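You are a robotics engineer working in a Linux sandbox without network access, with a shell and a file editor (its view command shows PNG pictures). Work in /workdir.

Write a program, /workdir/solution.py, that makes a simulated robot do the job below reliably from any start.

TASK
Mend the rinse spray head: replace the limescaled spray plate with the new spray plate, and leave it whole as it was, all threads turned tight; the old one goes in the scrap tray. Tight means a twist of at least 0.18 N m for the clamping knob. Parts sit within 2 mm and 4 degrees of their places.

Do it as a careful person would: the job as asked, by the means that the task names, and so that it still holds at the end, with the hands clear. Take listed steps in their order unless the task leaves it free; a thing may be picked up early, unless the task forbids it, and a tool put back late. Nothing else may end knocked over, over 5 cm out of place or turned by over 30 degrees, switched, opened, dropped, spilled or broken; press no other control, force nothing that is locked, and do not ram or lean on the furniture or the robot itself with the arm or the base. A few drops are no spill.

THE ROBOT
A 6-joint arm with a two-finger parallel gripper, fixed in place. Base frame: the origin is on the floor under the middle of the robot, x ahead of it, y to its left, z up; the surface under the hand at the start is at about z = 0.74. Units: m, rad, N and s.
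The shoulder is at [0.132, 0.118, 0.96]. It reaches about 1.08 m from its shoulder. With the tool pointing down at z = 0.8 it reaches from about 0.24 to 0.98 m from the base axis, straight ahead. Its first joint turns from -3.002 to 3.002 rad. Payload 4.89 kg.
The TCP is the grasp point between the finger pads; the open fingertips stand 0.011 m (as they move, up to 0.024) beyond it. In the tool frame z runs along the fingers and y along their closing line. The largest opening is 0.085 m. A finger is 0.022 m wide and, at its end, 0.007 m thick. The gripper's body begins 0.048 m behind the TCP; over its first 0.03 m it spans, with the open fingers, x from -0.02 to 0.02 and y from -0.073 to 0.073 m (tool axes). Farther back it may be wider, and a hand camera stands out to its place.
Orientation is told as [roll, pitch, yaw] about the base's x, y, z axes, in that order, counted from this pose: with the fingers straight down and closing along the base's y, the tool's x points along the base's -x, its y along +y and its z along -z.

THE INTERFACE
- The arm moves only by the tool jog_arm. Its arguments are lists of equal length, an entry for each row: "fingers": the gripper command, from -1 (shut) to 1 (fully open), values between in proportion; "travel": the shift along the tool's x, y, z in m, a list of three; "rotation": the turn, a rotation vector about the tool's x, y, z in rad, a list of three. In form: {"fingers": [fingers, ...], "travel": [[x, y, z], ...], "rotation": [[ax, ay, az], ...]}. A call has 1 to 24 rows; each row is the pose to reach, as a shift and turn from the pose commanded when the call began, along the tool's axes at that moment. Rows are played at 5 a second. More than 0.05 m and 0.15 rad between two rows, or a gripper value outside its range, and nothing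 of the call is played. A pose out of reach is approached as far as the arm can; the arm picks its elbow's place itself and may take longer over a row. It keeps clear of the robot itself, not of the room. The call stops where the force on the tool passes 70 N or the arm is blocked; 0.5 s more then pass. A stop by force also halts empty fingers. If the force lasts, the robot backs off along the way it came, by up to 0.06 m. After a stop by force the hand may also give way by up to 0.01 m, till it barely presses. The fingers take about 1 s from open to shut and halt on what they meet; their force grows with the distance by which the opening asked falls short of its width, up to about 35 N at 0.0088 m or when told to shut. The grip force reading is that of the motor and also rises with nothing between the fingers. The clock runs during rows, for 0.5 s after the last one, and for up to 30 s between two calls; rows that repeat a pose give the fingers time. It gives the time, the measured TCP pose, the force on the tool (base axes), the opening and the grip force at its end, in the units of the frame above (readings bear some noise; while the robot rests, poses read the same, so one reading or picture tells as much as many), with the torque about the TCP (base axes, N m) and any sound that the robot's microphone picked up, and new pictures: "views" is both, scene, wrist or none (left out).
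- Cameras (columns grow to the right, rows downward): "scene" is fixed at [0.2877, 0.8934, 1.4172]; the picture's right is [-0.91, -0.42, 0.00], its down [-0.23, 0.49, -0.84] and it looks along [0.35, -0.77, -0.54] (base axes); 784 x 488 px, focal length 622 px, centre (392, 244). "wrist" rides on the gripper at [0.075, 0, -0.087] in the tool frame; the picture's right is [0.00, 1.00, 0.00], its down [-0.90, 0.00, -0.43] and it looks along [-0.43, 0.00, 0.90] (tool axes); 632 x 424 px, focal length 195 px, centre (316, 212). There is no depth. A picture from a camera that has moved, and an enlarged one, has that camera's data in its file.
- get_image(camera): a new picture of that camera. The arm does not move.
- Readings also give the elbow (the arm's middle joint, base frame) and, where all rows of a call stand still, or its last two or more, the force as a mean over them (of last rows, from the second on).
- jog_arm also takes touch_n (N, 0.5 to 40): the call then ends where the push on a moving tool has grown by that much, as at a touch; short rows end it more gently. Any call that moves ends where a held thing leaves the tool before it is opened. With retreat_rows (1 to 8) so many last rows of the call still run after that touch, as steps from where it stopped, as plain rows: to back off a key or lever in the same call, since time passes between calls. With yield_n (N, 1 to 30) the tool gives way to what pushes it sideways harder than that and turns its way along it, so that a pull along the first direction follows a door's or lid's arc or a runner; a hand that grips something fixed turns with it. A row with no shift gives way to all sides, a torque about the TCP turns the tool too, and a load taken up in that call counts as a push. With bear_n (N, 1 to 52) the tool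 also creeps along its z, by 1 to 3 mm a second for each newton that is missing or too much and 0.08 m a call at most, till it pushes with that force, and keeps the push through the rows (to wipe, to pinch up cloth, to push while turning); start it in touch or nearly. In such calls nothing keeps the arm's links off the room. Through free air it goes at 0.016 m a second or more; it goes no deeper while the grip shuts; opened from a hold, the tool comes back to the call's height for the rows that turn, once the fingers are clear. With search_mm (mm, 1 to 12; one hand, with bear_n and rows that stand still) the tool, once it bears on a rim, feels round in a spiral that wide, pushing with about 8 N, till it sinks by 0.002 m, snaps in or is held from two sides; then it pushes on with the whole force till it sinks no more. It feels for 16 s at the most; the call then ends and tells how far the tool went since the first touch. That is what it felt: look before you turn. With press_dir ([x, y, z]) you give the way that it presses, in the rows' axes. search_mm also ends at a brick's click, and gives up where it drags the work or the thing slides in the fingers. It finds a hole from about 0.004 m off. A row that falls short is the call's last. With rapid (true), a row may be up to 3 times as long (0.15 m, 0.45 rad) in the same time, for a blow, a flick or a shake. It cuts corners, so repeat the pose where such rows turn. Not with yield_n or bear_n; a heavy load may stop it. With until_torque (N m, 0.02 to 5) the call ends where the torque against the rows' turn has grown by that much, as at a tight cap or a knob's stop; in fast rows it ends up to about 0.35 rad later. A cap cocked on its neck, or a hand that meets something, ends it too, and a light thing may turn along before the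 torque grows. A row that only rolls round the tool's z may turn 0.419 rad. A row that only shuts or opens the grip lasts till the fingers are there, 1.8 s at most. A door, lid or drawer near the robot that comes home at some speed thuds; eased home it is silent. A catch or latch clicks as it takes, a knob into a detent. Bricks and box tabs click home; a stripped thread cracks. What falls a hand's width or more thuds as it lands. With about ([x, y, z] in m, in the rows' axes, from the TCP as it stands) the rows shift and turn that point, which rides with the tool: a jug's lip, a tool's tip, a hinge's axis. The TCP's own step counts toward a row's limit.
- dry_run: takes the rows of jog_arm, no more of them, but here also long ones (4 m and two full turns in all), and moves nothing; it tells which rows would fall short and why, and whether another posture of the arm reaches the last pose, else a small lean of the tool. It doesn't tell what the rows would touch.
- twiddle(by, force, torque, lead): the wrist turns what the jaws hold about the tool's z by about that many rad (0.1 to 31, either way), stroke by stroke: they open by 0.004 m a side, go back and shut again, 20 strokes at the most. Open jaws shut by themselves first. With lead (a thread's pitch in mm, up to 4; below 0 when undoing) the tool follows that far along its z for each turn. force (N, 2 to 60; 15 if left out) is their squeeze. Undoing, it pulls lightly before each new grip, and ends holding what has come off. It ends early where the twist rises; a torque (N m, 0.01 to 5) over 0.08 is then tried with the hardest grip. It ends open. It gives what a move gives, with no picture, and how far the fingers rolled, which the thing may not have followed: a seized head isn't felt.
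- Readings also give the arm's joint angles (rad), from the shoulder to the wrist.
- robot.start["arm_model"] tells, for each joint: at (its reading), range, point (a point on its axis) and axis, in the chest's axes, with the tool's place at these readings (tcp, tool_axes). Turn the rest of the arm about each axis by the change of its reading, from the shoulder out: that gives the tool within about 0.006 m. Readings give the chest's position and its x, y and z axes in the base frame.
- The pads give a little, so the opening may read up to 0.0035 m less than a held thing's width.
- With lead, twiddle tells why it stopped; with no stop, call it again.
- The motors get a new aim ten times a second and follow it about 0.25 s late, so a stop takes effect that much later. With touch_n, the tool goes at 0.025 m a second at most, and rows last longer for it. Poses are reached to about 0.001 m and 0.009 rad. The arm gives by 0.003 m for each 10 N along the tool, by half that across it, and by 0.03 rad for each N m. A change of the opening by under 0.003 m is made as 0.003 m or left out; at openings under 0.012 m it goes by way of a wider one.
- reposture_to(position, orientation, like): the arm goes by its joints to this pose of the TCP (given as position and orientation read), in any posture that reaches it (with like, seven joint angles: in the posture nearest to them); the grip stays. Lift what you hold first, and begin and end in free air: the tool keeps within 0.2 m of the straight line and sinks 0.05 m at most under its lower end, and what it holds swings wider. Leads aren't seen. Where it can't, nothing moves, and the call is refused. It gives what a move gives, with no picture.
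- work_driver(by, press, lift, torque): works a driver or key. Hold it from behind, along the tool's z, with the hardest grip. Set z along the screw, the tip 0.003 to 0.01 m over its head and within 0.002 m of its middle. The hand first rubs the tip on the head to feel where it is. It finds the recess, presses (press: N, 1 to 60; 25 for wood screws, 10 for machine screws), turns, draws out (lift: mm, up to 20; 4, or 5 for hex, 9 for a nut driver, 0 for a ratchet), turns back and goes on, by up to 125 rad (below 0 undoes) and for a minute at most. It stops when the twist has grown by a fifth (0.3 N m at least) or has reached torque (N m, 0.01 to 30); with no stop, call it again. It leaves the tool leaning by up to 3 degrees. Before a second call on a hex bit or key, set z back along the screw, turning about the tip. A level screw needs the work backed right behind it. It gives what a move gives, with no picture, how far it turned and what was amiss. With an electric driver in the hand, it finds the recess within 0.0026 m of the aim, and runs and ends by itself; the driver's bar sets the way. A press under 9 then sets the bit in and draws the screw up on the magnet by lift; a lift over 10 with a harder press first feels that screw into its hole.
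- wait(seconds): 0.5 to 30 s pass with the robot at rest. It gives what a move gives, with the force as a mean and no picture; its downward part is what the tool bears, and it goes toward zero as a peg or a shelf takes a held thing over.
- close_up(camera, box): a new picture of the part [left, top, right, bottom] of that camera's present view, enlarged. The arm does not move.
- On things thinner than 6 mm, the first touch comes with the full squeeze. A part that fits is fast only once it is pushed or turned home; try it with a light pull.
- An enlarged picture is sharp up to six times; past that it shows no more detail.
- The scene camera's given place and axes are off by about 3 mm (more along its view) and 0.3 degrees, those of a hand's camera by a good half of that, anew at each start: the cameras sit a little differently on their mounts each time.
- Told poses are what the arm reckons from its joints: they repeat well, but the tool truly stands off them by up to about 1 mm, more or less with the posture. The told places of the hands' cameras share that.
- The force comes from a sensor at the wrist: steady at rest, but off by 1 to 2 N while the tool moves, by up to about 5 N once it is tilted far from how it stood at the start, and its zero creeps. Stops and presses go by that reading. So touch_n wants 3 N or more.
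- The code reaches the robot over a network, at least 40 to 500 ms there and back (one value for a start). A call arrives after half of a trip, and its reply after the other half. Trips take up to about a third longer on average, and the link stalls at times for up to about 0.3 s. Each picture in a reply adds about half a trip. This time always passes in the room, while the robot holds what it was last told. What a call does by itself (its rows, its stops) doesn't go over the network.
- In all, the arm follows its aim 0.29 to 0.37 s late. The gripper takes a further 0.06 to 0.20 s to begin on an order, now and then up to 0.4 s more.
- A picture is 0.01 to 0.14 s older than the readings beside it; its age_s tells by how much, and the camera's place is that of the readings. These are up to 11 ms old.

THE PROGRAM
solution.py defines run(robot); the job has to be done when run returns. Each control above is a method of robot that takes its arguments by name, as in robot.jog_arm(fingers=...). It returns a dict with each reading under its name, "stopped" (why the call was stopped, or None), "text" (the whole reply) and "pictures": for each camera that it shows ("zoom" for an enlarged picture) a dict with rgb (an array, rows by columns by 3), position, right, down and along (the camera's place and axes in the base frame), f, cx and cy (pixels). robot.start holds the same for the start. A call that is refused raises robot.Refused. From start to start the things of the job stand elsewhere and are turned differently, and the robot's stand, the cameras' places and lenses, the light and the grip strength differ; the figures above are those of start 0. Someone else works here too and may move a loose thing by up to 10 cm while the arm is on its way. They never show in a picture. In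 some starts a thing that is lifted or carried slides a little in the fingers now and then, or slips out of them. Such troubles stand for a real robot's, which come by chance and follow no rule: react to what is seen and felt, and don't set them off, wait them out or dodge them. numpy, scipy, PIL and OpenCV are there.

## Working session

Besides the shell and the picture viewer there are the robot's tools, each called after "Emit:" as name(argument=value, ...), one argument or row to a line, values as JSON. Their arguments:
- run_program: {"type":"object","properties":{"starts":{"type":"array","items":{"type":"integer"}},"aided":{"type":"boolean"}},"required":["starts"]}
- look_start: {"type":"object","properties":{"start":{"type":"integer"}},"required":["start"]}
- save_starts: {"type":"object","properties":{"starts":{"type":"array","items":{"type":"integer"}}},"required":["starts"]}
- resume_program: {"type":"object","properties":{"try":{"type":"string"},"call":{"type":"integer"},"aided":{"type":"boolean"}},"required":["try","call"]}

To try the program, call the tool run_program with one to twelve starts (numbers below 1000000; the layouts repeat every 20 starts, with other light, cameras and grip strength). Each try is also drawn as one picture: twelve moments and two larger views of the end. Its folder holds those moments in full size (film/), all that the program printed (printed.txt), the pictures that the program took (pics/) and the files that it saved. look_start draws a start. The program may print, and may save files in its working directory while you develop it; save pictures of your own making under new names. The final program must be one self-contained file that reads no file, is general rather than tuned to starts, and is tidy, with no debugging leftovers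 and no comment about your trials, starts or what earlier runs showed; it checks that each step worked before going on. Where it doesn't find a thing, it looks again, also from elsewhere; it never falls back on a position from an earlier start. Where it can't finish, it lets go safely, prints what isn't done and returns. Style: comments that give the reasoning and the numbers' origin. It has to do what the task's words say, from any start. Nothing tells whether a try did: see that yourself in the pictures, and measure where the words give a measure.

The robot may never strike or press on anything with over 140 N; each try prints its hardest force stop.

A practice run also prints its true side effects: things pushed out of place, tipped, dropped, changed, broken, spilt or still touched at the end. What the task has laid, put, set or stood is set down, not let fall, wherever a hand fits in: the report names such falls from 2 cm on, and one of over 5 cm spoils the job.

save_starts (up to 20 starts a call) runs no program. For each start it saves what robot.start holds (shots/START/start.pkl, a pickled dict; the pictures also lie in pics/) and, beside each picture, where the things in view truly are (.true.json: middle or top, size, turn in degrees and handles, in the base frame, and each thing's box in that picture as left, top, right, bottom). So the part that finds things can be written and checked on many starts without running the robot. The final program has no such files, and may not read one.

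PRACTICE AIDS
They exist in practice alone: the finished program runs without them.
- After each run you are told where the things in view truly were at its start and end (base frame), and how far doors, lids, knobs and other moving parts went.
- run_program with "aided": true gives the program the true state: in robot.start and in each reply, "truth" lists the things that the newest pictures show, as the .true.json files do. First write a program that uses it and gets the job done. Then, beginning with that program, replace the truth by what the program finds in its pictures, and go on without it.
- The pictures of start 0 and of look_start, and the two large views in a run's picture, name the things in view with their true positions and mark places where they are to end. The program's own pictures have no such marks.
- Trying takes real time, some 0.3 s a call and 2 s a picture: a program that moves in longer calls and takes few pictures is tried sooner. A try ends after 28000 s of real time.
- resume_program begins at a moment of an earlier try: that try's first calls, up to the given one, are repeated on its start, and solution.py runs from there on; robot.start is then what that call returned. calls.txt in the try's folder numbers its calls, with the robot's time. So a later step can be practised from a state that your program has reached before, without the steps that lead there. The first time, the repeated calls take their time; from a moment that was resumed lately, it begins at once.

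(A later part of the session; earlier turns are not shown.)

```bash
cd /workdir && cat src/c_find.py
```

```text
# ---------------------------------------------------------------- the table from above

CELL = 0.0025       # about one pixel of the hand camera from its lookout


def level_grid(centre, span):
    steps = np.arange(-span, span + CELL / 2, CELL)
    return centre + np.stack([*np.meshgrid(steps, steps), np.zeros((len(steps),) * 2)], axis=-1)


def ring_share(mask, inner, outer):
    """For each cell, the share of set cells between two distances from it."""
    steps = np.arange(-np.ceil(outer / CELL), np.ceil(outer / CELL) + 1) * CELL
    distance = np.hypot(*np.meshgrid(steps, steps))
    ring = np.float32((distance >= inner) & (distance <= outer))
    return cv2.filter2D(np.float32(mask), -1, ring / ring.sum(), borderType=cv2.BORDER_CONSTANT)


def hull_of(mask):
    """The cells within the convex hull of the set ones."""
    cells = np.zeros(mask.shape, np.uint8)
    if mask.any():
        cv2.fillConvexPoly(cells, cv2.convexHull(cv2.findNonZero(np.uint8(mask))), 1)
    return cells > 0


def largest_patch(mask):
    labels, count = ndimage.label(mask)
    return labels == 1 + np.bincount(labels.ravel())[1:].argmax() if count else mask


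def peaks(grid, score, floor, count=3):
    """The best cells that score over `floor`, at least 4 cm apart."""
    found = []
    while len(found) < count and score.max() > floor:
        found.append(grid[np.unravel_index(score.argmax(), score.shape)])
        score = score * (np.linalg.norm(grid - found[-1], axis=-1) > 0.04)
    return found


def within_reach(points):
    """The tool reaches 0.24 to 0.98 m from the base axis; some of that is left for turning."""
    distance = np.hypot(points[..., 0], points[..., 1])
    return (distance > 0.3) & (distance < 0.93)


def head_candidates(view):
    """Places where the head may stand: a blue rim at the guard's height, a dark knob over it
    and green table round its foot. The leaflet's drawings of it have white round them."""
    grid = level_grid(UP * NOMINAL_TABLE, 0.95)
    blue = view.colours(grid + UP * SEAT[KNOB.name]) == Colour.BLUE
    rim = ring_share(blue, 0.025, 0.030) - ring_share(blue, 0.036, 0.046)
    knob = ring_share(view.colours(grid + UP * HEAD_TOP) == Colour.DARK, 0, 0.011)
    table = ring_share(view.colours(grid) == Colour.GREEN, 0.07, 0.12)
    return peaks(grid, rim * knob * table * within_reach(grid), 0.03)


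class Table:
    """The table round the head, as the colour last seen in each cell."""

    def __init__(self, head):
        self.head = head
        self.grid = level_grid(head, 0.4)
        self.colour = np.full(self.grid.shape[:2], Colour.UNSEEN)
        self.sight = np.zeros(self.grid.shape) + UP     # and the direction from which it was seen
        self.foot = self.distance(head) < HEAD_OUTLINE[0][0] + CELL     # until seen to be table

    def update(self, view):
        seen = view.colours(self.grid)
        sight = view.camera.origin - self.grid
        # In a flat view low things would seem to cover much of the table behind them.
        fresh = (seen != Colour.UNSEEN) & (np.hypot(sight[..., 0], sight[..., 1]) < 1.2 * sight[..., 2])
        self.colour[fresh] = seen[fresh]
        self.sight[fresh] = sight[fresh] / np.linalg.norm(sight[fresh], axis=1, keepdims=True)
        self.foot &= self.colour != Colour.GREEN

    def distance(self, point):
        return np.linalg.norm((self.grid - point)[..., :2], axis=-1)

    @property
    def bare(self):
        return ndimage.median_filter(self.colour == Colour.GREEN, 3)

    def candidates(self, part):
        """Patches of the part's colour and size that have table or tray beside them. Those beyond
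        the table's edge are most likely floor, and come last."""
        own = (self.colour == part.colour) & ~self.foot
        around = part.radius + 0.008, part.radius + 0.018
        score = ring_share(own, 0, part.radius) - ring_share(own, *around)
        ground = ring_share(np.isin(self.colour, (Colour.GREEN, Colour.RED)), *around) > 0.2
        score *= ground * within_reach(self.grid) * np.where(hull_of(self.bare), 1, 0.4)
        return peaks(self.grid, score, 0.2)

    def room(self):
        """Each cell's distance from the nearest one that is not bare table."""
        return ndimage.distance_transform_edt(self.bare) * CELL

    def free_spots(self):
        """Bare table with room for the fingers, a gripper's width from the head but no farther."""
        score = np.minimum(self.room(), 0.07) - 0.15 * np.abs(self.distance(self.head) - 0.13)
        return peaks(self.grid, score * within_reach(self.grid) * (self.distance(self.head) > 0.1), 0.02, 10)

    def is_free(self, spot, radius):
        return self.room()[self.distance(spot) < 2 * CELL].max() > radius

    def tray_cells(self):
        """The largest red patch, with whatever lies in it."""
        return hull_of(largest_patch(self.colour == Colour.RED))

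    def obstacles(self, waist, radius):
        """Points on top of all that stands near a part, leaving out the cells that it hid itself.
        Whatever is not bare table or the tray's floor is taken as high as the guard. Except on
        the robot's side of the head, it may also be the leaflet, which rises by 1.4 in 1."""
        tray = self.tray_cells()
        floor = ndimage.distance_transform_edt(tray) * CELL > 0.01
        depth = ndimage.distance_transform_edt(~(self.bare | floor))
        behind = self.distance(np.zeros(3)) > np.linalg.norm(self.head[:2]) - 0.08
        height = np.clip(1.4 * depth * CELL * behind, GUARD.height, 0.27)
        distance = self.distance(waist)
        own = (np.linalg.norm(np.cross(self.sight, waist - self.grid), axis=-1) < radius + 0.01) & ~tray
        step = np.where(distance < 0.1, 2, 6)       # far off, fewer points will do
        chosen = np.all(np.indices(step.shape) % step == 0, axis=0) & (distance < 0.4)
        chosen &= (depth > 0) & ~own & (self.distance(self.head) > HEAD_OUTLINE[0][0])
        return np.vstack([self.grid[chosen] + np.outer(height[chosen], UP), self.head + solid(HEAD_OUTLINE)])


def tray_outline(view, near):
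    """Middle, axes and sides of the red patch that a picture shows at the rim's height."""
    grid = level_grid(near + UP * TRAY_RIM, 0.25)
    cells = grid[largest_patch(ndimage.median_filter(view.colours(grid) == Colour.RED, 3))]
    if len(cells) == 0:
        return None
    middle, sides, angle = cv2.minAreaRect(np.float32(cells[:, :2]))
    return Pose.upright([*middle, near[2]], np.radians(angle)), np.array(sides)
```

```bash
cd /workdir && cat src/d_hand.py
```

```text
# ---------------------------------------------------------------- the arm

FINGERS_DOWN = np.diag([-1.0, 1.0, -1.0])   # the tool's axes at orientation [0, 0, 0]
FULL_OPENING = 0.085
WRIST_LIMIT = 2.8       # of the last joint's 3.05 rad, the rest is margin
OUT_OF_REACH = "fell short of its aim"      # the robot does not count that as a stop
LEAN_RANGE = (-0.8, 0.7)    # with the fingertips on the table, camera and body still clear it by 1 cm
GENTLY = {"speed": 0.015, "touch_n": 4}     # short rows, and a stop just over the sensor's drift


def tip_length(opening):
    """How far the fingertips stand beyond the TCP. Each finger swings on a 57.5 mm link,
    which gives the stated 11 mm when open and 24 mm when shut."""
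    return np.sqrt(0.0575 ** 2 - (opening / 2 - 0.0055) ** 2) - 0.033


def attitude(yaw, lean=0.0):
    """Tool axes for a yaw and a lean about the closing line (positive lowers the camera)."""
    return turn(UP * yaw) @ turn([0, -lean, 0]) @ FINGERS_DOWN


def box(x, y, z):
    return np.array([[a, b, c] for a in x for b in y for c in z])


def finger_bodies(opening):
    """Convex bodies round each finger's pad, back and links, in the tool's frame."""
    half, tip = opening / 2, tip_length(opening)
    for side in (-1, 1):
        yield box((-0.012, 0.012), (side * (half - 0.0012), side * (half + 0.008)), (tip - 0.04, tip + 0.0005))
        yield box((-0.009, 0.009), (side * half, side * (half + 0.016)), (tip - 0.04, tip - 0.002))
        yield np.vstack([box((-0.016, 0.016), (side * half, side * (half + 0.03)), (tip - 0.034,)),
                         box((-0.021, 0.021), (side * 0.005, side * 0.075), (-0.06,))])
    yield np.vstack([box((-0.021, 0.021), (-0.04, 0.04), (-0.047,)), box((-0.04, 0.036), (-0.04, 0.04), (-0.07,))])


def clearance(tool, opening, points):
    """The least distance of the points from gripper and wrist, up to the 2 cm that are plenty."""
    half, tip = opening / 2, tip_length(opening)
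    # Least x, greatest x, greatest |y| and greatest z of: pads, their backs, inner and outer links,
    # the round body (as two boxes), the camera, the box opposite it, and the wrist however turned.
    boxes = np.array([(-0.012, 0.012, half + 0.008, tip), (-0.009, 0.009, half + 0.016, tip - 0.002),
                      (-0.02, 0.02, half + 0.032, tip - 0.034), (-0.02, 0.02, 0.073, -0.04),
                      (-0.04, 0.04, 0.022, -0.07), (-0.032, 0.032, 0.035, -0.07),
                      (0.0, 0.10, 0.02, -0.07), (-0.062, 0.0, 0.025, -0.08), (-0.15, 0.15, 0.15, -0.22)])
    x, y, z = tool.local(points).T[..., None]
    gaps = np.array([np.maximum(boxes[:, 0] - x, x - boxes[:, 1]), np.abs(y) - boxes[:, 2], z - boxes[:, 3]])
    return np.min(np.linalg.norm(np.maximum(gaps, 0), axis=0) + np.minimum(gaps.max(axis=0), 0), initial=0.02)


def righting_lean(grip):
    """The lean of the hand at which a part, held at `grip`, has its bore pointing up."""
    return np.arctan2(-grip.axes[0, 2], -grip.axes[2, 2])


class Hand:
    """The gripper and its camera, moved in the base frame.

    Rows count from the commanded pose, and the arm lands some 0.5 mm beside it, anew with
    each move. So moves start from `aim`, a running estimate of the commanded pose, while
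    pictures and grips go by the measured `pose`."""

    def __init__(self, robot):
        self.robot = robot
        self.now = robot.start
        self.aim = self.pose
        self.opening = FULL_OPENING         # as commanded
        self.mount = np.zeros(3)            # correction of the hand camera
        self.lens = View(robot.start["pictures"]["wrist"])
        self.lens_on_tool = self.pose.relative(self.lens.told)
        self.shoulder = np.add(robot.start["chest position"], robot.start["arm_model"]["point"][0])

    @property
    def pose(self):
        axes = Rotation.from_euler("xyz", self.now["orientation"]).as_matrix() @ FINGERS_DOWN
        return Pose(np.array(self.now["position"]), axes)

    @property
    def height(self):
        return self.now["position"][2]

    @property
    def width(self):
        return self.now["width"]

    @property
    def twist(self):
        """The torque against a clockwise turn."""
        return self.now["ft_torque"][2]

    @property
    def wrist(self):
        return self.now["joint angles"][-1]

    @property
    def yaw(self):
        """The tool's yaw, unwrapped so that a turn between two yaws stays in the joint's range."""
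        rough = self.now["joint angles"][0] - self.wrist
        closing = self.aim.axes[:, 1]
        return rough + wrap(np.arctan2(-closing[0], closing[1]) - rough)

    @property
    def lean(self):
        along = turn(-UP * self.yaw) @ self.aim.axes[:, 2]
        return np.arctan2(along[0], -along[2])

    def mid_yaw(self, point):
        """The yaw that puts the last joint in mid-range over a point. It equals the first
        joint's angle: the point's bearing, less what the wrist's 134 mm side offset takes."""
        x, y, _ = point - self.shoulder
        return np.arctan2(y, x) - np.arcsin(min(1.0, 0.134 / np.hypot(x, y)))

    def reaches(self, tool, yaw):
        """Whether the wrist is clear of the robot's stand, within the last joint's range and
        within the arm's length. By the arm's model, the last two axes meet 0.242 behind the TCP,
        a link of 0.1 leads there from the forearm, and upper arm and forearm add up to 0.817."""
        wrist = tool.place([0, 0, -0.242])
        mid = self.mid_yaw(wrist)
        across = turn(UP * mid)[:, 1]
        link = np.cross(tool.axes[:, 2], across)
        span = np.cross(wrist - 0.1 * link / np.linalg.norm(link) - self.shoulder, across)
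        return np.linalg.norm((wrist - self.shoulder)[:2]) > 0.28 and abs(yaw - mid) < 2.7 and np.linalg.norm(span) < 0.81

    def jog(self, travel, rotation, trust=0.0, **options):
        """Play rows; returns why the arm stopped short, or None. `trust` is the share by
        which the estimate of the commanded pose is drawn to the reading."""
        fingers = 2 * self.opening / FULL_OPENING - 1
        self.now = self.robot.jog_arm(fingers=[fingers] * len(travel), travel=np.asarray(travel).tolist(),
                                      rotation=np.asarray(rotation).tolist(), **options)
        end = self.aim.carry(Pose(travel[-1], turn(rotation[-1])))
        off = end.relative(self.pose)
        askew = Rotation.from_matrix(off.axes).as_rotvec()
        stopped = self.now["stopped"]
        if "bear_n" not in options and (np.linalg.norm(off.origin) > 0.005 or np.linalg.norm(askew) > 0.08):
            stopped = stopped or OUT_OF_REACH
        if stopped or "bear_n" in options:
            trust = 1.0
        self.aim = end.carry(Pose(off.origin * trust, turn(askew * trust)))
        return stopped

    def move(self, to, yaw=None, lean=None, speed=0.2, **options):
        """Go straight to a pose; returns why the arm stopped short, or None."""
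        yaw0, lean0, start = self.yaw, self.lean, self.aim
        swing = 0.0 if yaw is None else yaw - yaw0
        dip = 0.0 if lean is None else lean - lean0
        askew = Rotation.from_matrix(attitude(yaw0, lean0).T @ start.axes).as_rotvec()
        rows = int(max(1, np.ceil(np.linalg.norm(to - start.origin) / (speed * 0.2)),
                       np.ceil((np.hypot(swing, dip) + np.linalg.norm(askew)) / 0.135)))
        # 22 rows at most keep a call's turn under half a circle, where rotation vectors flip.
        for shares in np.array_split(np.arange(1, rows + 1) / rows, np.ceil(rows / 22)):
            axes = [attitude(yaw0 + s * swing, lean0 + s * dip) @ turn(askew * (1 - s)) for s in shares]
            stopped = self.jog(self.aim.local(start.origin + np.outer(shares, to - start.origin)),
                               Rotation.from_matrix(self.aim.axes.T @ np.array(axes)).as_rotvec(), 0.2, **options)
            if stopped:
                return stopped
        return None

    def move_to_height(self, height, **options):
        return self.move(np.array([*self.aim.origin[:2], height]), **options)

    def roll(self, angle, step=0.41, **options):
        """Turn about the tool's z; positive is clockwise from above, which tightens."""
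        rows = int(np.clip(np.ceil(abs(angle) / step), 1, 24))
        return self.jog(np.zeros((rows, 3)), np.outer(np.arange(1, rows + 1) / rows, UP * angle), **options)

    def stay(self, rows=2, **options):
        return self.jog(np.zeros((rows, 3)), np.zeros((rows, 3)), **options)

    def set_opening(self, opening):
        self.opening = opening
        self.stay()

    def view(self, picture):
        """The camera's told place wanders by a millimetre against the TCP's as the wrist turns.
        It is the fingers that are to be aimed, so the place is reckoned from the TCP."""
        pose = self.pose
        return View({**picture, "position": pose.place(self.lens_on_tool.origin)}, self.mount,
                    [pose.place(body) for body in finger_bodies(self.width)])

    def look(self):
        return self.view(self.robot.get_image(camera="wrist")["pictures"]["wrist"])

    def look_closely(self, points, margin=0.008):
        """A close-up that takes in the points and a margin round them."""
        self.lens.camera = self.pose.carry(self.lens_on_tool)
        pixels, size = self.lens.project(points), self.lens.size
        low, high = pixels.min(axis=0), pixels.max(axis=0)
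        needed = high - low + 2 * margin * self.lens.pixels_per_metre(np.mean(points, axis=0))
        extent = size * np.clip(np.max(needed / size), 1 / 6, 1)    # sharp up to six times
        corner = np.clip((low + high - extent) / 2, 0, size - extent)
        frame = [int(value) for value in (*corner, *(corner + extent))]
        return self.view(self.robot.close_up(camera="wrist", box=frame)["pictures"]["zoom"])
```

```bash
cd /workdir && head -c 29000 src/e_job.py
```

```text
# ---------------------------------------------------------------- the job

PITCH = 0.001           # the stud is M6, right-handed
THREAD = 0.006          # the knob rises six turns before it is free
TIGHT = 0.18            # N m, from the task
AIMED_TWIST = 0.28      # N m; well over TIGHT, and under the 0.3 or more at which the fingers slip
FALLEN = 0.3            # tilt from which a part counts as fallen over
PLAY = 0.012            # opening over a part's width; the fingers are aimed to about 1 mm
LOOKOUT = 0.33          # TCP over the table; the fingers then clear the leaflet's 0.265
LOOKOUTS = [(0.0, 0.0), (-0.1, 0.0), (0.0, 0.1), (0.0, -0.1), (0.1, 0.0)]       # from the head
ATTEMPTS = 8


class Setback(Exception):
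    """A step went wrong, but may be tried again."""


class Failure(Exception):
    """The job can't be finished."""


class Job:
    def __init__(self, robot):
        self.robot = robot
        self.hand = Hand(robot)
        self.head = UP * NOMINAL_TABLE      # where the head's axis meets the table
        self.table = None
        self.spins = {}                     # how guard and plate are turned on the head
        self.places = {}                    # where each part was last seen
        self.held = None                    # the part in the fingers
        self.grip = None                    # and its pose in the tool's frame

    # ------------------------------------------------------------ moving

    def go(self, to, yaw=None, lean=None, **options):
        """A move through free air, which has to end where it was meant to."""
        options.setdefault("speed", 0.1 if self.held else 0.2)
        stopped = self.hand.move(to, yaw, lean, **options)
        self.check_hold()
        if stopped:
            raise Setback(f"the arm {stopped}")

    def check_hold(self):
        if self.held and abs(self.hand.width - self.held.width) > 0.005:
            part, self.held = self.held, None
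            self.places.pop(part.name, None)
            raise Setback(f"the {part.name} has slipped out of the fingers")

    @property
    def travel_height(self):
        """Fingers and load reach up to 4 cm from the TCP, so here they pass 1 cm over the head."""
        return self.head[2] + HEAD_TOP + 0.05

    def withdraw(self, **options):
        if self.hand.aim.origin[2] < self.travel_height - 0.004:
            self.go(np.array([*self.hand.aim.origin[:2], self.travel_height]), **options)

    def travel(self, to, yaw, lean=0.0):
        """Up, across and down again."""
        self.withdraw()
        if to[2] < self.travel_height - 0.02:
            self.go(np.array([*to[:2], self.travel_height]), yaw, lean)
        self.go(to, yaw, lean)

    def hover(self, over, height, yaw):
        """Go over a point for a look, or as near to it as the arm reaches."""
        points = [np.array([*over[:2] * share, height]) for share in np.linspace(1, 0.7, 16)]
        self.travel(next((to for to in points if self.hand.reaches(Pose(to, attitude(yaw)), yaw)), points[0]), yaw)

    def camera_to(self, over, height, swing=0.0):
        """Bring the hand camera over a point, with the TCP at a height over the table."""
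        yaw = self.hand.mid_yaw(over) + swing
        self.hover(over - attitude(yaw) @ self.hand.lens_on_tool.origin, self.head[2] + height, yaw)

    def grip_pose(self, part, pose, yaw, lean=0.0):
        """The tool's pose for taking a part. Leaning dips a corner of each finger, so a standing
        part is then taken nearer that corner. A fallen one is taken with the pads' middle on its
        waist, as far as the ground allows."""
        axes, dip = attitude(yaw, lean), 0.011 * abs(np.sin(lean))
        if part.tips is None:
            tips = pose.place(UP * part.waist) + 0.011 * axes[:, 2]
            tips[2] = max(tips[2], lowest(part, pose) + 0.003 + dip)
        else:
            aside = np.clip(0.015 * lean, -0.006, 0.006) * axes[:, 0] * [1, 1, 0]
            tips = pose.origin + UP * (part.tips + dip) - aside
        return Pose(tips - axes[:, 2] * tip_length(part.width), axes)

    def plan(self, part, pose, leans=(0.0,)):
        """The yaw and lean for the hand at a part, and the room they leave. Once there is some,
        more room is weighed against a turn of the wrist, against leaning, and for a fallen part
        against the tilt that it will keep when it is put down."""
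        waist, mid = pose.place(UP * part.waist), self.hand.mid_yaw(pose.origin)
        points = np.zeros((0, 3)) if self.is_on_stud(waist) else self.table.obstacles(waist, part.radius)
        swings = np.linspace(-2.6, 2.6, 27)
        if FALLEN < pose.tilt < np.pi - FALLEN:     # the fingers have to close square to the bore
            swings = wrap(np.arctan2(pose.axes[1, 2], pose.axes[0, 2]) - mid + np.array([0, np.pi]))
        choices = []
        for yaw, lean in product(mid + swings, leans):
            tool = self.grip_pose(part, pose, yaw, lean)
            if self.held:
                tool = Pose(self.tcp_for(pose.origin, yaw), tool.axes)
            above = Pose(np.array([*tool.origin[:2], self.travel_height]), tool.axes)
            room = clearance(tool, part.width + PLAY, points) if self.hand.reaches(above, yaw) else -1.0
            needed = righting_lean(tool.relative(pose))
            cost = 0.001 * abs(yaw - mid) + 0.01 * abs(lean) + 0.05 * abs(needed - np.clip(needed, *LEAN_RANGE))
            choices.append((min(room, 0.004), min(room, 0.012) - cost, yaw, lean, room))
        return max(choices)[2:]

    # ------------------------------------------------------------ seeing

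    def is_on_stud(self, origin):
        return np.linalg.norm((origin - self.head)[:2]) < 0.012 and origin[2] > self.head[2] + 0.1

    def seat(self, part):
        return Pose.upright(self.head + UP * SEAT[part.name], self.spins.get(part.name, 0.0))

    def look_around(self):
        """Take a wide picture and enter it in the map of the table."""
        view = self.hand.look()
        view.hidden.append(self.head + solid([(0.03, 0.0), (0.03, HEAD_TOP)]))
        if self.held:
            padded = self.held.body[:, None] + box(*[(-0.004, 0.004)] * 3)     # it may have slid
            view.hidden.append(self.hand.pose.carry(self.grip).place(padded.reshape(-1, 3)))
        self.table.update(view)
        return view

    def survey(self, offset):
        """Two pictures from one point, since the fingers hide a part of each."""
        for swing in (-0.9, 0.9):
            self.camera_to(self.head + [*offset, 0], LOOKOUT, swing)
            self.look_around()

    def measure(self, part, guess, reach, slack=None, sure=SURE):
        """The part's pose from a close-up, or None if it is not within `reach` of the guess.
        Without `slack` it may lie any way up."""
        view = self.hand.look_closely(guess.place(part.body), reach + 0.004)
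        pose, share = fit_any_way(view, part, guess, reach) if slack is None else fit(view, part, guess, reach, slack)
        if part.colour in PLATE_COLOURS:        # the two plates differ in colour alone
            limescaled = np.mean(view.colours(pose.place(circle(0.017, 0.004)[0])) == Colour.TAN) > 0.2
            share *= limescaled == (part.colour == Colour.TAN)
        return pose if share >= sure else None

    def inspect(self, part, guess):
        """Go over a place and see whether the part is there, standing or fallen."""
        self.hand.opening = part.width + PLAY
        self.hover(guess.origin, self.travel_height, self.plan(part, guess)[0])
        self.look_around()
        nearer = [spot for spot in self.table.candidates(part) if np.linalg.norm(spot - guess.origin) < 0.04]
        return self.measure(part, Pose((nearer or [guess.origin])[0], guess.axes), 0.012)

    def guesses(self, part):
        """Where it was last seen, then whatever a fresh look from each lookout suggests."""
        if part.name in self.places:
            yield self.places.pop(part.name)
        for offset in LOOKOUTS:
            self.survey(offset)
            yield from map(Pose.upright, self.table.candidates(part))
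            if offset == LOOKOUTS[0] and part is not KNOB:
                yield self.seat(part)

    def find(self, part):
        for guess in self.guesses(part):
            pose = self.inspect(part, guess)
            if pose is not None:
                if pose.tilt < FALLEN:
                    self.places[part.name] = pose
                return pose
        raise Failure(f"the {part.name} was not found")

    def find_tray(self):
        for offset in LOOKOUTS:
            for _ in range(3):      # a tray that is cut off by the picture's edge is looked at again
                cells = self.table.tray_cells()
                if not cells.any():
                    break
                guess = self.table.grid[cells].mean(axis=0)
                self.camera_to(guess, 0.26)
                outline = tray_outline(self.look_around(), guess)
                if outline and np.abs(np.sort(outline[1]) - TRAY_SIDES).max() < 0.012:
                    return outline
            self.survey(offset)
        raise Failure("the scrap tray was not found")

    def head_guesses(self):
        """From the scene camera first; then from both cameras, with the arm in other places."""
        yield from head_candidates(View(self.robot.start["pictures"]["scene"]))
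        for bearing in (0.0, 0.8, -0.8):
            self.camera_to(0.6 * np.array([np.cos(bearing), np.sin(bearing), 0.0]), LOOKOUT + 0.1)
            yield from head_candidates(self.hand.look())
            yield from head_candidates(View(self.robot.get_image(camera="scene")["pictures"]["scene"]))

    def find_head(self):
        self.go(np.array([*self.hand.aim.origin[:2], max(self.hand.height, NOMINAL_TABLE + LOOKOUT + 0.04)]))
        for guess in self.head_guesses():
            self.camera_to(guess, LOOKOUT)
            nearer = [spot for spot in head_candidates(self.hand.look()) if np.linalg.norm(spot - guess) < 0.08]
            rough = Pose.upright((nearer or [guess])[0] + UP * SEAT[GUARD.name])
            pose = self.measure(CLAMPED_GUARD, rough, 0.012, UPRIGHT)
            if pose is not None:
                self.head = pose.origin - UP * SEAT[GUARD.name]
                return
        raise Failure("the spray head was not found")

    def feel_top(self):
        """The height of whatever is topmost on the head's axis, felt with shut fingers."""
        self.hand.opening = 0.0
        self.travel(self.head + UP * (HEAD_TOP + 0.022 + tip_length(0)), self.hand.mid_yaw(self.head))
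        if not self.hand.move_to_height(self.head[2] + HEAD_TOP - 0.02 + tip_length(0), **GENTLY):
            raise Failure("the head's top was not felt where it was seen")
        top = self.hand.height - tip_length(0)
        self.go(self.hand.aim.origin + UP * 0.012)
        return top

    def measure_head(self):
        """Find the head's axis and the hand camera's true place together. Seen from four sides,
        an error of the camera turns with the hand while the head stays, so the two come apart."""
        self.head = np.array([*self.head[:2], self.feel_top() - HEAD_TOP])
        self.hand.opening = FULL_OPENING
        views = []
        for swing in (0.75, 2.25, -0.75, -2.25):
            self.go(self.head + UP * 0.185, self.hand.mid_yaw(self.head) + swing)
            views.append(self.hand.look_closely(self.seat(GUARD).place(GUARD.body)))
        effects = np.vstack([np.hstack([np.eye(3)[:, :2], -view.told.axes]) for view in views])
        for slack in (UPRIGHT, UPRIGHT, STANDING):
            poses, shares = zip(*(fit(view, CLAMPED_GUARD, self.seat(GUARD), 0.007, slack) for view in views))
            misses = np.concatenate([pose.origin - self.seat(GUARD).origin for pose in poses])
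            change = np.linalg.lstsq(effects, misses, rcond=None)[0]
            self.head = self.head + [*change[:2], 0]
            self.hand.mount = self.hand.mount + change[2:]
            for view in views:
                view.remount(self.hand.mount)
        if min(shares) < SURE or np.abs(effects @ change - misses).max() > 0.001:
            raise Setback("the close-ups of the head disagree")
        spin = np.angle(np.mean([np.exp(3j * pose.spin) for pose in poses])) / 3
        # On the head as it stands, a row of the plate's jets lies square to a spoke of the guard.
        self.spins = {GUARD.name: spin, NEW_PLATE.name: spin + np.pi / 2}
        self.places = {part.name: self.seat(part) for part in (KNOB, GUARD, OLD_PLATE)}

    def measure_grip(self):
        """See how the part sits in the fingers now; returns whether it could be made out."""
        tool = self.hand.pose
        guess = tool.carry(self.grip)
        view = self.hand.look_closely(guess.place(self.held.body), 0.014)
        pose, share = fit(view, self.held, guess, 0.008, LOOSE)
        if share < SURE:        # it may have swung round between the pads
            swings = np.outer(np.radians(np.arange(-180, 180, 15)), tool.axes[:, 1])
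            pose, share = fit_best(view, self.held, [pivoted(self.held, guess, swing) for swing in swings], 0.012)
        if share >= SURE:
            self.grip = tool.relative(pose)
        return share >= SURE

    # ------------------------------------------------------------ taking

    def take(self, part):
        if part is KNOB and self.is_on_stud(self.places.get(KNOB.name, self.seat(KNOB)).origin):
            top = self.feel_top()
            if top > self.head[2] + STUD_TIP + 0.0025:
                return self.unscrew(top - KNOB.height)
            self.places.pop(KNOB.name, None)
        self.pick(part)

    def pick(self, part):
        """Take up a loose part. One that is hemmed in is first drawn clear. One that has fallen
        over is taken across its waist and put down as far upright as the hand can lean. It then
        settles on its next face, so two such turns right one that lies upside down."""
        barred = np.full(3, np.inf)     # where the fingers last failed to get down to it
        bore = np.zeros(3)              # where its bore pointed when it was last put down
        for _ in range(8):
            pose = self.find(part)
            if part is GUARD and pose.axes[:, 2] @ bore < -0.8:     # on its side, it looks alike either way round
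                pose = pivoted(part, pose, UP * np.pi)
            if pose.tilt < FALLEN:
                taken, leans = part, (0.0, 0.2, -0.2, 0.4, -0.4)
            else:
                print(f"The {part.name} lies tilted by {np.degrees(pose.tilt):.0f} degrees; setting it up.")
                taken, leans = part._replace(width=2 * part.radius, tips=None), np.linspace(*LEAN_RANGE, 11)
            yaw, lean, room = self.plan(taken, pose, leans)
            if room < -0.002 or np.linalg.norm(pose.origin - barred) < 0.004:
                self.draw_clear(part, pose)
            elif not self.grasp(taken, pose, yaw, lean):
                barred = pose.origin
            elif taken is part:
                return
            else:
                self.park()
                bore = self.hand.pose.axes @ self.grip.axes[:, 2] * [1, 1, 0]
        raise Setback(f"the {part.name} could not be taken upright")

    def grasp(self, part, pose, yaw, lean):
        """Take and lift a part; returns False if the fingers meet something on the way down."""
        self.hand.opening = part.width + PLAY
        # A last look with the fingertips still over anything that may have been moved meanwhile.
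        self.travel(self.grip_pose(part, pose, yaw, lean).origin + UP * 0.04, yaw, lean)
        # From there it may prove to lie the other way round, or be partly hidden.
        pose = (self.measure(part, pose, 0.008, LOOSE)
                or self.measure(part, pivoted(part, pose, UP * np.pi), 0.008, LOOSE)
                or self.measure(part, pose, 0.001, LOOSE, sure=0.33))
        if pose is None:
            self.places.pop(part.name, None)
            raise Setback(f"the {part.name} is no longer where it was seen")
        pose = Pose(pose.origin + UP * max(0.0, self.head[2] - lowest(part, pose)), pose.axes)
        tool = self.grip_pose(part, pose, yaw, lean)
        self.go(tool.origin + UP * 0.03)
        if self.hand.move(tool.origin, **GENTLY) and self.hand.height > tool.origin[2] + 0.002:
            return False
        # That gives the full squeeze. Shutting further, empty fingers would grow into the table.
        self.hand.set_opening(part.width - 0.013)
        self.hold(part, pose)
        return True

    def draw_clear(self, part, pose):
        """Press the shut fingers lightly on a part and draw it 2 cm away from what is next to it."""
        self.places.pop(part.name, None)
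        waist, top = pose.place(UP * part.waist), pose.place(part.body)[:, 2].max()
        if self.is_on_stud(waist):
            raise Setback(f"the fingers did not get down to the {part.name}")
        print(f"The {part.name} is hemmed in; drawing it clear.")
        gaps = (waist - self.table.obstacles(waist, part.radius)) * [1, 1, 0]
        away = np.sum(gaps / np.linalg.norm(gaps, axis=1, keepdims=True) ** 5, axis=0)
        touch, at = part._replace(width=0.0, tips=0.0), Pose.upright([*waist[:2], top])
        yaw, lean, _ = self.plan(touch, at, (0.0, 0.3, -0.3))
        self.withdraw()
        self.hand.opening = 0.0
        self.travel(self.grip_pose(touch, at, yaw, lean).origin + UP * 0.015, yaw, lean)
        if self.hand.move(self.hand.aim.origin - UP * 0.04, **GENTLY):
            self.hand.move(self.hand.aim.origin + 0.02 * away / np.linalg.norm(away), speed=0.02, bear_n=4)
        self.withdraw()

    def hold(self, part, pose):
        """Check the grip on a part that stands at `pose`, and lift it."""
        if abs(self.hand.width - part.width) > 0.004:
            raise Setback(f"the fingers did not close on the {part.name}")
        self.held, self.grip = part, self.hand.pose.relative(pose)
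        self.grip.origin[1] = 0.0       # the fingers centre it
        if self.is_on_stud(pose.origin):
            self.withdraw(speed=0.025, touch_n=15)
        else:
            self.withdraw(speed=0.06)

    def grip_knob(self, underside, wrist):
        """Take the knob on the stud anew, with the last joint at the given angle."""
        self.hand.set_opening(KNOB.width + PLAY)
        self.hand.roll(wrist - self.hand.wrist)
        knob = Pose.upright([*self.head[:2], underside])
        self.go(self.grip_pose(KNOB, knob, self.hand.yaw).origin, lean=0.0, speed=0.03)
        self.hand.set_opening(0.0)
        if abs(self.hand.width - KNOB.width) > 0.004:
            raise Setback("the fingers did not close on the clamping knob")

    def knob_is_free(self):
        """A light pull: does the knob come along? On its thread it gives 0.2 mm at most."""
        before = self.hand.height
        self.hand.move(self.hand.aim.origin + UP * 0.004, speed=0.005, touch_n=4)
        return self.hand.height - before > 0.0014

    def unscrew(self, underside):
        for _ in range(10):
            self.grip_knob(underside, WRIST_LIMIT)
            self.hand.roll(-2 * WRIST_LIMIT)
            underside += PITCH * WRIST_LIMIT / np.pi
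            if self.knob_is_free():
                tips = self.hand.height - tip_length(KNOB.width)
                return self.hold(KNOB, Pose.upright([*self.head[:2], tips - KNOB.tips]))
        raise Setback("the clamping knob did not come off")

    # ------------------------------------------------------------ putting

    def level_lean(self):
        """The lean of the hand that holds the part most nearly level. The knob is to be turned
        about the tool's own axis, so for it up to 2 degrees are left out."""
        lean = righting_lean(self.grip)
        return 0.0 if self.held is KNOB and abs(lean) < 0.04 else np.clip(lean, *LEAN_RANGE)

    def tcp_for(self, point, yaw):
        """Where the TCP has to be for the held part to stand on a point."""
        pose = Pose(np.zeros(3), attitude(yaw, self.level_lean())).carry(self.grip)
        return point - [*pose.origin[:2], lowest(self.held, pose)]

    def carry_to(self, point, yaw):
        self.travel(self.tcp_for(point, yaw), yaw, self.level_lean())

    def gap_under(self, height):
        """How far the held part, or a fingertip if that is lower, stands over a height."""
        tool = self.hand.pose
        tips = tool.place(box((-0.011, 0.011), (0.0,), (tip_length(self.held.width),)))
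        return min(lowest(self.held, tool.carry(self.grip)), *tips[:, 2]) - height

    def release(self):
        part, self.held = self.held, None
        pose = self.hand.pose.carry(self.grip)
        self.places[part.name] = pose if pose.tilt < FALLEN else Pose.upright([*pose.origin[:2], lowest(part, pose)])
        self.hand.set_opening(part.width + PLAY)
        self.withdraw(speed=0.1)

    def set_down(self, spots, is_clear, gap=0.008):
        """Set the held part on the first spot that leaves the hand room, unless a last look or an
        early touch speaks against it."""
        part = self.held
        self.measure_grip()
        plans = [(spot, *self.plan(part, Pose.upright(spot), (self.level_lean(),))) for spot in spots]
        spot, yaw, _, room = max(plans, key=lambda plan: min(plan[3], 0.012), default=(None, 0, 0, -1.0))
        if room < -0.002:
            raise Setback(f"there is no room to put down the {part.name}")
        self.carry_to(spot + UP * 0.06, yaw)
        self.look_around()
        if not is_clear(spot):
            return False
        self.measure_grip()
        self.go(self.tcp_for(spot + UP * 0.03, yaw), yaw, self.level_lean())
        touched = self.hand.move(self.tcp_for(spot - UP * 0.006, yaw), **GENTLY)
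        self.check_hold()
        if not touched or self.gap_under(spot[2]) > gap:
            return False
        bore = self.hand.pose.axes @ self.grip.axes[:, 2]
        if part.colour in PLATE_COLOURS and bore[2] < 0.45:
            # Let go on its edge, a plate falls towards its hub unless it leans 10 degrees the other
            # way. Pressed on the table and drawn back, it swings between the pads by 2 degrees a mm.
            self.hand.move(self.hand.aim.origin - 0.02 * bore * [1, 1, 0], speed=0.005, bear_n=20,
                           press_dir=(-UP @ self.hand.aim.axes).tolist())
        self.release()
        self.look_around()
        if part.tips is not None and self.measure(part, Pose.upright(spot), 0.008, STANDING) is None:
            raise Setback(f"the {part.name} does not stand where it was put")
        return True

    def park(self):
        radius = self.held.radius + 0.008
        for gap in (0.008, 0.008, 0.02):    # an early touch each time: the part sits lower than it seems
            if self.set_down(self.table.free_spots(), lambda spot: self.table.is_free(spot, radius), gap):
                return
        raise Setback("no free place was found on the table")

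    def scrap(self):
        for _ in range(3):
            middle = self.find_tray()[0].origin + UP * TRAY_FLOOR
            if not self.held:
                self.take(OLD_PLATE)
            if self.set_down([middle], lambda spot: self.table.tray_cells()[self.table.distance(spot) < 0.032].all()):
                return
        raise Setback("the way into the scrap tray was not clear")

    def stud_yaw(self):
        """The yaw that turns the held part as it belongs; for the knob, one with a full stroke ahead."""
        mid = self.hand.mid_yaw(self.head)
        if self.held is KNOB:
            return mid + WRIST_LIMIT - 0.1
        spin = Pose(0, attitude(mid, self.level_lean()) @ self.grip.axes).spin
        swing = wrap(self.spins[self.held.name] - spin)
        return mid + (swing if self.held is GUARD and abs(swing) < 2.5 else wrap(swing, self.held.period))

    def thread_on(self, rest):
        """Lower the held part over the stud until its underside is at `rest` over the table."""
        self.measure_grip()
        self.carry_to(self.head + UP * (HEAD_TOP + 0.01), self.stud_yaw())
        for _ in range(3):
            if not self.measure_grip():
                raise Setback(f"the {self.held.name} can't be made out in the fingers")
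            if self.held is KNOB and (self.level_lean() or abs(self.grip.origin[0]) > 0.0018):
                raise Setback("the clamping knob is not in line with the wrist")
            yaw = self.stud_yaw()
            self.go(self.tcp_for(self.head + UP * (STUD_TIP + 0.008), yaw), yaw, self.level_lean())
            self.hand.move(self.tcp_for(self.head + UP * (rest - 0.004), yaw), **GENTLY)
            # It may catch twice: on the stud's tip, and the guard's skirt on the plate's edge.
            for _ in range(3):
                self.check_hold()
                if self.gap_under(self.head[2] + rest) > 0.0012:
                    self.measure_grip()
                if self.gap_under(self.head[2] + rest) <= 0.0012:
                    return
                self.hand.stay(rows=6, bear_n=6, search_mm=3)
            self.withdraw(speed=0.025, touch_n=15)
        raise Setback(f"the {self.held.name} did not go onto the stud")

    def check_seat(self, part):
        """The task allows 2 mm and 4 degrees; the rest is left for the error of measuring."""
        seat = self.seat(part)
        pose = self.measure(part, seat, 0.004, LOOSE)
        if pose is None or np.linalg.norm(pose.origin - seat.origin) > 0.0017 or pose.tilt > np.radians(3):
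            raise Setback(f"the {part.name} is not on its seat")
        if abs(wrap(pose.spin - seat.spin, part.period)) > np.radians(3):
            raise Setback(f"the {part.name} is not turned as it was")

    def mount(self):
        part = self.held
        self.thread_on(SEAT[part.name])
        self.release()
        self.check_seat(part)

    def screw_on(self):
        self.start_thread()
        self.held, self.places[KNOB.name] = None, self.seat(KNOB)
        seat = self.seat(KNOB).origin[2]
        underside = seat + THREAD
        for _ in range(10):
            underside = max(seat, underside - PITCH * WRIST_LIMIT / np.pi)
            self.grip_knob(underside, -WRIST_LIMIT)
            if self.hand.roll(2 * WRIST_LIMIT, until_torque=0.08):
                # It may only be tightened if it has run all the way down, not if it is cocked.
                self.hand.set_opening(KNOB.width + PLAY)
                self.withdraw()
                if abs(self.feel_top() - KNOB.height - seat) > 0.0012:
                    raise Setback("the clamping knob binds before it is down")
                if self.tighten():
                    return
        raise Setback("the clamping knob does not get tight")

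    def start_thread(self):
        """Turn the knob under a light push until a pull no longer lifts it."""
        for _ in range(3):
            self.thread_on(SEAT[KNOB.name] + THREAD)
            self.hand.roll(WRIST_LIMIT - self.hand.wrist, step=0.34, bear_n=5)
            if not self.knob_is_free():
                return
        raise Setback("the clamping knob does not catch its thread")

    def tighten(self):
        """Turn on in steps of about 0.03 N m. The pads relax within a second, so what counts is the
        reading right after a step, as the median of three. Returns whether that is surely enough."""
        zero = self.hand.twist
        self.grip_knob(self.seat(KNOB).origin[2], -1.0)
        readings, best = [0.0, 0.0], 0.0
        while best < AIMED_TWIST and len(readings) < 30:
            self.hand.roll(0.06)
            readings.append(self.hand.twist - zero)
            best = max(best, np.median(readings[-3:]))
        self.hand.set_opening(KNOB.width + PLAY)
        self.withdraw()
        return best > TIGHT + 0.04

    # ------------------------------------------------------------ the steps

    def recover(self):
        """After a setback: empty the hand, and draw it back."""
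        if self.held:
            self.park()
        else:
            self.hand.set_opening(min(FULL_OPENING, max(self.hand.width, 0.018) + 0.015))
            self.hand.move_to_height(max(self.hand.height, self.travel_height), speed=0.1)

    def persist(self, step):
        for attempt in range(ATTEMPTS):
            try:
                if attempt:
                    self.recover()
                return step()
            except Setback as setback:
                print(f"Setback: {setback}.")
        raise Failure(f"{ATTEMPTS} attempts did not succeed")

    def bring(self, part, put):
        self.take(part)
        put()

    def prepare(self):
        self.find_head()
        self.measure_head()
        self.table = Table(self.head)
        self.survey(LOOKOUTS[0])

    def check_tray(self):
        """The tray is loose, so see at the end that the old plate still lies in it."""
        plate = self.find(OLD_PLATE)
        tray, sides = self.find_tray()
        if np.any(np.abs(tray.local(plate.ori
```

```bash
cd /workdir && tail -c +29001 src/e_job.py; echo ------; cat harness.py; echo ------; cat exp7.py
```

```text
gin)[:2]) > sides / 2 - OLD_PLATE.radius):
            self.scrap()

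    def steps(self):
        return [("find and measure the spray head", self.prepare),
                ("take off the clamping knob", lambda: self.bring(KNOB, self.park)),
                ("take off the spray guard", lambda: self.bring(GUARD, self.park)),
                ("lay the limescaled plate in the scrap tray", self.scrap),
                ("fit the new spray plate", lambda: self.bring(NEW_PLATE, self.mount)),
                ("put the spray guard back", lambda: self.bring(GUARD, self.mount)),
                ("screw the clamping knob tight", lambda: self.bring(KNOB, self.screw_on)),
                ("check the scrap tray", self.check_tray)]

    def leave(self):
        """End with an empty hand, high over the work."""
        try:
            self.recover()
        except (Setback, self.robot.Refused):
            if self.held:       # no proper place was found, so it is lowered until it rests on something
                self.hand.move_to_height(self.head[2], **GENTLY)
            self.held = None
            self.recover()
        self.hand.opening = FULL_OPENING
        self.hand.move_to_height(max(self.hand.height, self.head[2] + LOOKOUT))


def run(robot):
    job = Job(robot)
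    steps = job.steps()
    try:
        while steps:
            job.persist(steps[0][1])
            steps.pop(0)
        print("The spray head is mended.")
    except (Failure, robot.Refused) as reason:
        print(f"Stopped: {reason}. Not done: {'; '.join(name for name, _ in steps)}.")
    job.leave()
------

# ======== development harness (not part of the final program)
import pickle as _pk, sys as _sys
LIMIT=650
class _Spy:
    def __init__(s,robot):
        s._r=robot; s.start=robot.start; s.Refused=robot.Refused; s.log=[]; s.last=robot.start; s.truth={}; s._t(robot.start); s.n=0; s.notes=[]
    def _t(s,r):
        for x in r.get('truth') or []:
            if 'centre' in x or x['name'] not in s.truth or 'centre' not in s.truth[x['name']]: s.truth[x['name']]=x
    def __getattr__(s,name):
        f=getattr(s._r,name)
        def g(**kw):
            if s.n>=LIMIT: raise SystemExit('call limit')
            r=f(**kw); s._t(r); s.n+=1
            if r.get('position') is not None: s.last=r
            fr=_sys._getframe(1); st=[]
            while fr:
                if type(fr.f_locals.get('self')).__name__=='Job' and fr.f_code.co_name not in('persist','<lambda>','go'): st.append(fr.f_code.co_name+(':'+fr.f_locals['part'].name[:5] if fr.f_code.co_name=='bring' else ''))
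                fr=fr.f_back
            e=dict(n=s.n,call=name,tag='/'.join(st[::-1]),opt={k:v for k,v in kw.items() if k not in('travel','rotation','fingers')},
                   now={k:s.last.get(k) for k in('clock','position','orientation','wrist_force','ft_torque','width','grasp_force','joint angles')},
                   stopped=r.get('stopped'),text=r.get('text'),truth={k:dict(v) for k,v in s.truth.items() if any(w in k for w in('spray','knob','scrap'))},
                   pics={k:{a:b for a,b in v.items() if a!='rgb'} for k,v in (r.get('pictures') or {}).items()},notes=[])
            if 'travel' in kw: e['last_row']=(kw['fingers'][-1],kw['travel'][-1],kw['rotation'][-1],len(kw['travel']))
            if s.n==1: e['start']=(s.start['position'],s.start['orientation'])
            if s.n==1: e['arm_model']=s.start.get('arm_model')
            s.log.append(e)
            return r
        return g
_fit=fit
def fit(view,part,guess,reach,slack=STANDING):
    pose,q=_fit(view,part,guess,reach,slack)
    if SPY.log: SPY.log[-1]['notes'].append(('fit',part.name,pose.origin.tolist(),pose.axes.tolist(),float(q),guess.origin.tolist(),guess.axes.tolist(),reach,slack.tolist(),(view.told.local(view.camera.origin)).tolist()))
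    return pose,q
_print=print
def print(*a):
    if not str(a[0]).startswith('The ') or 'mended' in a[0]: _print(SPY.n,*a)
    if SPY.log: SPY.log[-1]['notes'].append(('print',' '.join(map(str,a))))
_run=run
def run(robot):
    spy=_Spy(robot); globals()['SPY']=spy
    try: _run(spy)
    finally: _pk.dump(spy.log,open('log.pkl','wb'))
_plan=Job.plan
def _p(self,part,pose,leans=(0.0,)):
    r=_plan(self,part,pose,leans)
    if SPY.log: SPY.log[-1]['notes'].append(('plan',part.name,float(r[0]-self.hand.mid_yaw(pose.origin)),float(r[1]),float(r[2]),len(leans)))
    return r
Job.plan=_p
_fit_best=fit_best
def fit_best(view,part,guesses,reach):
    n=len(SPY.log[-1]['notes']); pose,q=_fit_best(view,part,guesses,reach); del SPY.log[-1]['notes'][n:]
    SPY.log[-1]['notes'].append(('fallen',part.name,pose.origin.tolist(),pose.axes.tolist(),float(q),[*guesses[0].place(UP*part.waist)[:2],lowest(part,guesses[0])],None,reach,None,(view.told.local(view.camera.origin)).tolist()))
    return pose,q
------

LIMIT=750
def _state(spy,part):
    x=spy.truth[part.name]; return f"{part.name[:7]} tilt {x.get('tilt')} at {np.round(np.array(x['centre'])-JOB.head,3)}"
def _topple(job,spy,part):
    """the righting, run backwards"""
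    pose=job.find(part)
    flip=Pose(UP*2*part.waist,np.diag([1.,-1,-1]))
    taken=part._replace(width=2*part.radius,tips=None)
    yaw,lean,room=job.plan(taken,pose.carry(flip),np.linspace(*LEAN_RANGE,11))
    if room<0 or not job.grasp(taken,pose,yaw,lean): raise Setback('no topple')
    job.grip=job.grip.carry(flip)
    job.measure_grip=lambda: True
    try: job.park()
    finally: del job.measure_grip
    job.places.pop(part.name,None)
def _shift(job,spy,part,where,rng):
    pose=job.find(part); taken=part._replace(width=2*part.radius,tips=None)
    yaw,lean,room=job.plan(taken,pose,(0.0,))
    if room<0 or not job.grasp(taken,pose,yaw,0.0): raise Setback('no shift')
    h=job.hand; pts=job.table.obstacles(where,0)
    for z in (0.03,0.045,0.06,0.09,0.13,0.17):
        ok=[y for y in h.mid_yaw(where)+rng.permutation(np.linspace(-2.4,2.4,17)) if clearance(Pose(where+UP*(z+0.015),attitude(y)),taken.width+PLAY,pts)>0.003]
        if ok: break
    job.travel(where+UP*(z+0.015),ok[0]); job.release(); job.places.pop(part.name,None); h.look()
def _tip_plate(job,spy,part,where,rng):
    h=job.hand; pose=job.find(part); yaw,lean,room=job.plan(part,pose,(0.4,))
    if room<0 or not job.grasp(part,pose,yaw,lean): raise Setback('no tip')
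    pts=job.table.obstacles(where,0); ok=[]
    for z in (0.09,0.11,0.13,0.16,0.19):
        for y in h.mid_yaw(where)+rng.permutation(np.linspace(-2.4,2.4,17)):
            t=Pose(where+UP*z,attitude(y,-1.55))
            if all(h.reaches(Pose(where+UP*zz,t.axes),y) for zz in (z,0.3)) and clearance(t,0.05,np.vstack([pts]))>0.0 and abs(np.sin(y-h.mid_yaw(where)))>0.5: ok.append(y)
        if ok: break
    if not ok: raise Setback('no tip place')
    job.go(np.array([*h.aim.origin[:2],job.head[2]+0.3])); job.go(where+UP*0.3,ok[0],-1.55); job.go(where+UP*z)
    job.held=None; job.places.pop(part.name,None); h.set_opening(0.085); job.go(where+UP*0.3); job.go(where+UP*0.3,lean=0.0); h.look()
def _run(spy):
    global JOB
    JOB=job=Job(spy); job.persist(job.prepare); rng=np.random.default_rng(int(abs(spy.start['position'][0])*1e4)+SEED)
    for part in (KNOB,GUARD,OLD_PLATE,NEW_PLATE):
        if part.name[0] not in WHICH:
            if part is not NEW_PLATE: job.persist(job.scrap if part is OLD_PLATE else lambda: job.bring(part,job.park))
            continue
        job.persist(lambda: job.bring(part,job.park))
        try:
            if part in (KNOB,GUARD): _topple(job,spy,part)
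            else: _tip_plate(job,spy,part,job.table.free_spots()[0],rng); print('tipped',_state(spy,part))
            if part in (KNOB,GUARD) and rng.random()<0.6: _topple(job,spy,part)
            T=job.table
            if part is OLD_PLATE or rng.random()<0.2:
                tray,sides=job.find_tray(); where=tray.place([*((sides/2-part.radius-0.008)*rng.choice([-1,1,1,-1,0],2)),0])
            else:
                cells=T.grid[(T.room()>part.radius-0.003)&(T.distance(job.head)<0.11)]; where=cells[rng.integers(len(cells))]
            if spy.truth[part.name].get('tilt',0)>20: _shift(job,spy,part,where,rng)
        except Setback as s: print('set-up failed',s); job.recover()
        n0=spy.n; print('BEGIN',_state(spy,part))
        try: job.persist(job.scrap if part is OLD_PLATE else lambda: job.bring(part,job.park))
        except Failure as f: print('FAILED',f); job.recover()
        print('END',_state(spy,part),spy.n-n0,'calls')
        if job.held: return
SEED=0; WHICH='csl'
```

```bash
cd /workdir && cat src/*.py harness.py > solution.py && python -c "import ast;ast.parse(open('solution.py').read())" && cat rep.py | head -80; ls runs | tail -5
```

```text
from dev import *
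import sys
def fits(run):
    for e in log(run):
        for n in e['notes']:
            if n[0]=='print': print('   >>',e['n'],n[1]); continue
            if n[0]=='plan': print('   plan',e['n'],n[1][:5],np.round(n[2:],3)); continue
            p=PARTS[n[1]]; pose=Pose(np.array(n[2]),np.array(n[3]))
            s=''
            if p.name in e['truth']:
                x=e['truth'][p.name]; c=pose.place(UP*p.height/2)
                sp=wrap(pose.spin-np.radians(x['yaw']+90),p.period) if p.period else 0
                s=f"err {((c-x['centre'])@tool(e).axes*1000).round(1)} tilt {np.degrees(pose.tilt):.1f}/{x.get('tilt')} spin {np.degrees(sp):.0f} inhand {(tool(e).local(pose.origin)*1000).round(1)}"
            print(e['n'],'/'.join(e['tag'].split('/')[-3:]),p.name[:8],n[0],f'q={n[4]:.2f}',s)
def calls(run,a,b):
    for e in log(run)[a-1:b]:
        n=e['now']; print(e['n'],e['call'][:5],'/'.join(e['tag'].split('/')[-2:]),n['clock'],n['position'],n['wrist_force'],n['ft_torque'][2],n['width'],'j7',n['joint angles'][-1],{k:v for k,v in e['opt'].items() if k not in('camera','box')} or '',(e['stopped'] or '')[:100],[x for x in e['text'].split('\n') if not x.startswith(('clock','posi','orient','wrist','ft_','width','grasp','joint','elbow','chest','mean','stopped')) and e['call'] in('jog_arm',)] or '')
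if __name__=='__main__':
    if sys.argv[1]=='f': fits(sys.argv[2])
    if sys.argv[1]=='c': calls(sys.argv[2],int(sys.argv[3]),int(sys.argv[4]))
    if sys.argv[1]=='e':
        for r in sys.argv[2:]: print(r); print('\n'.join(events(r)))
020_start116
021_start100
021_start105
021_start116
022_start100
```

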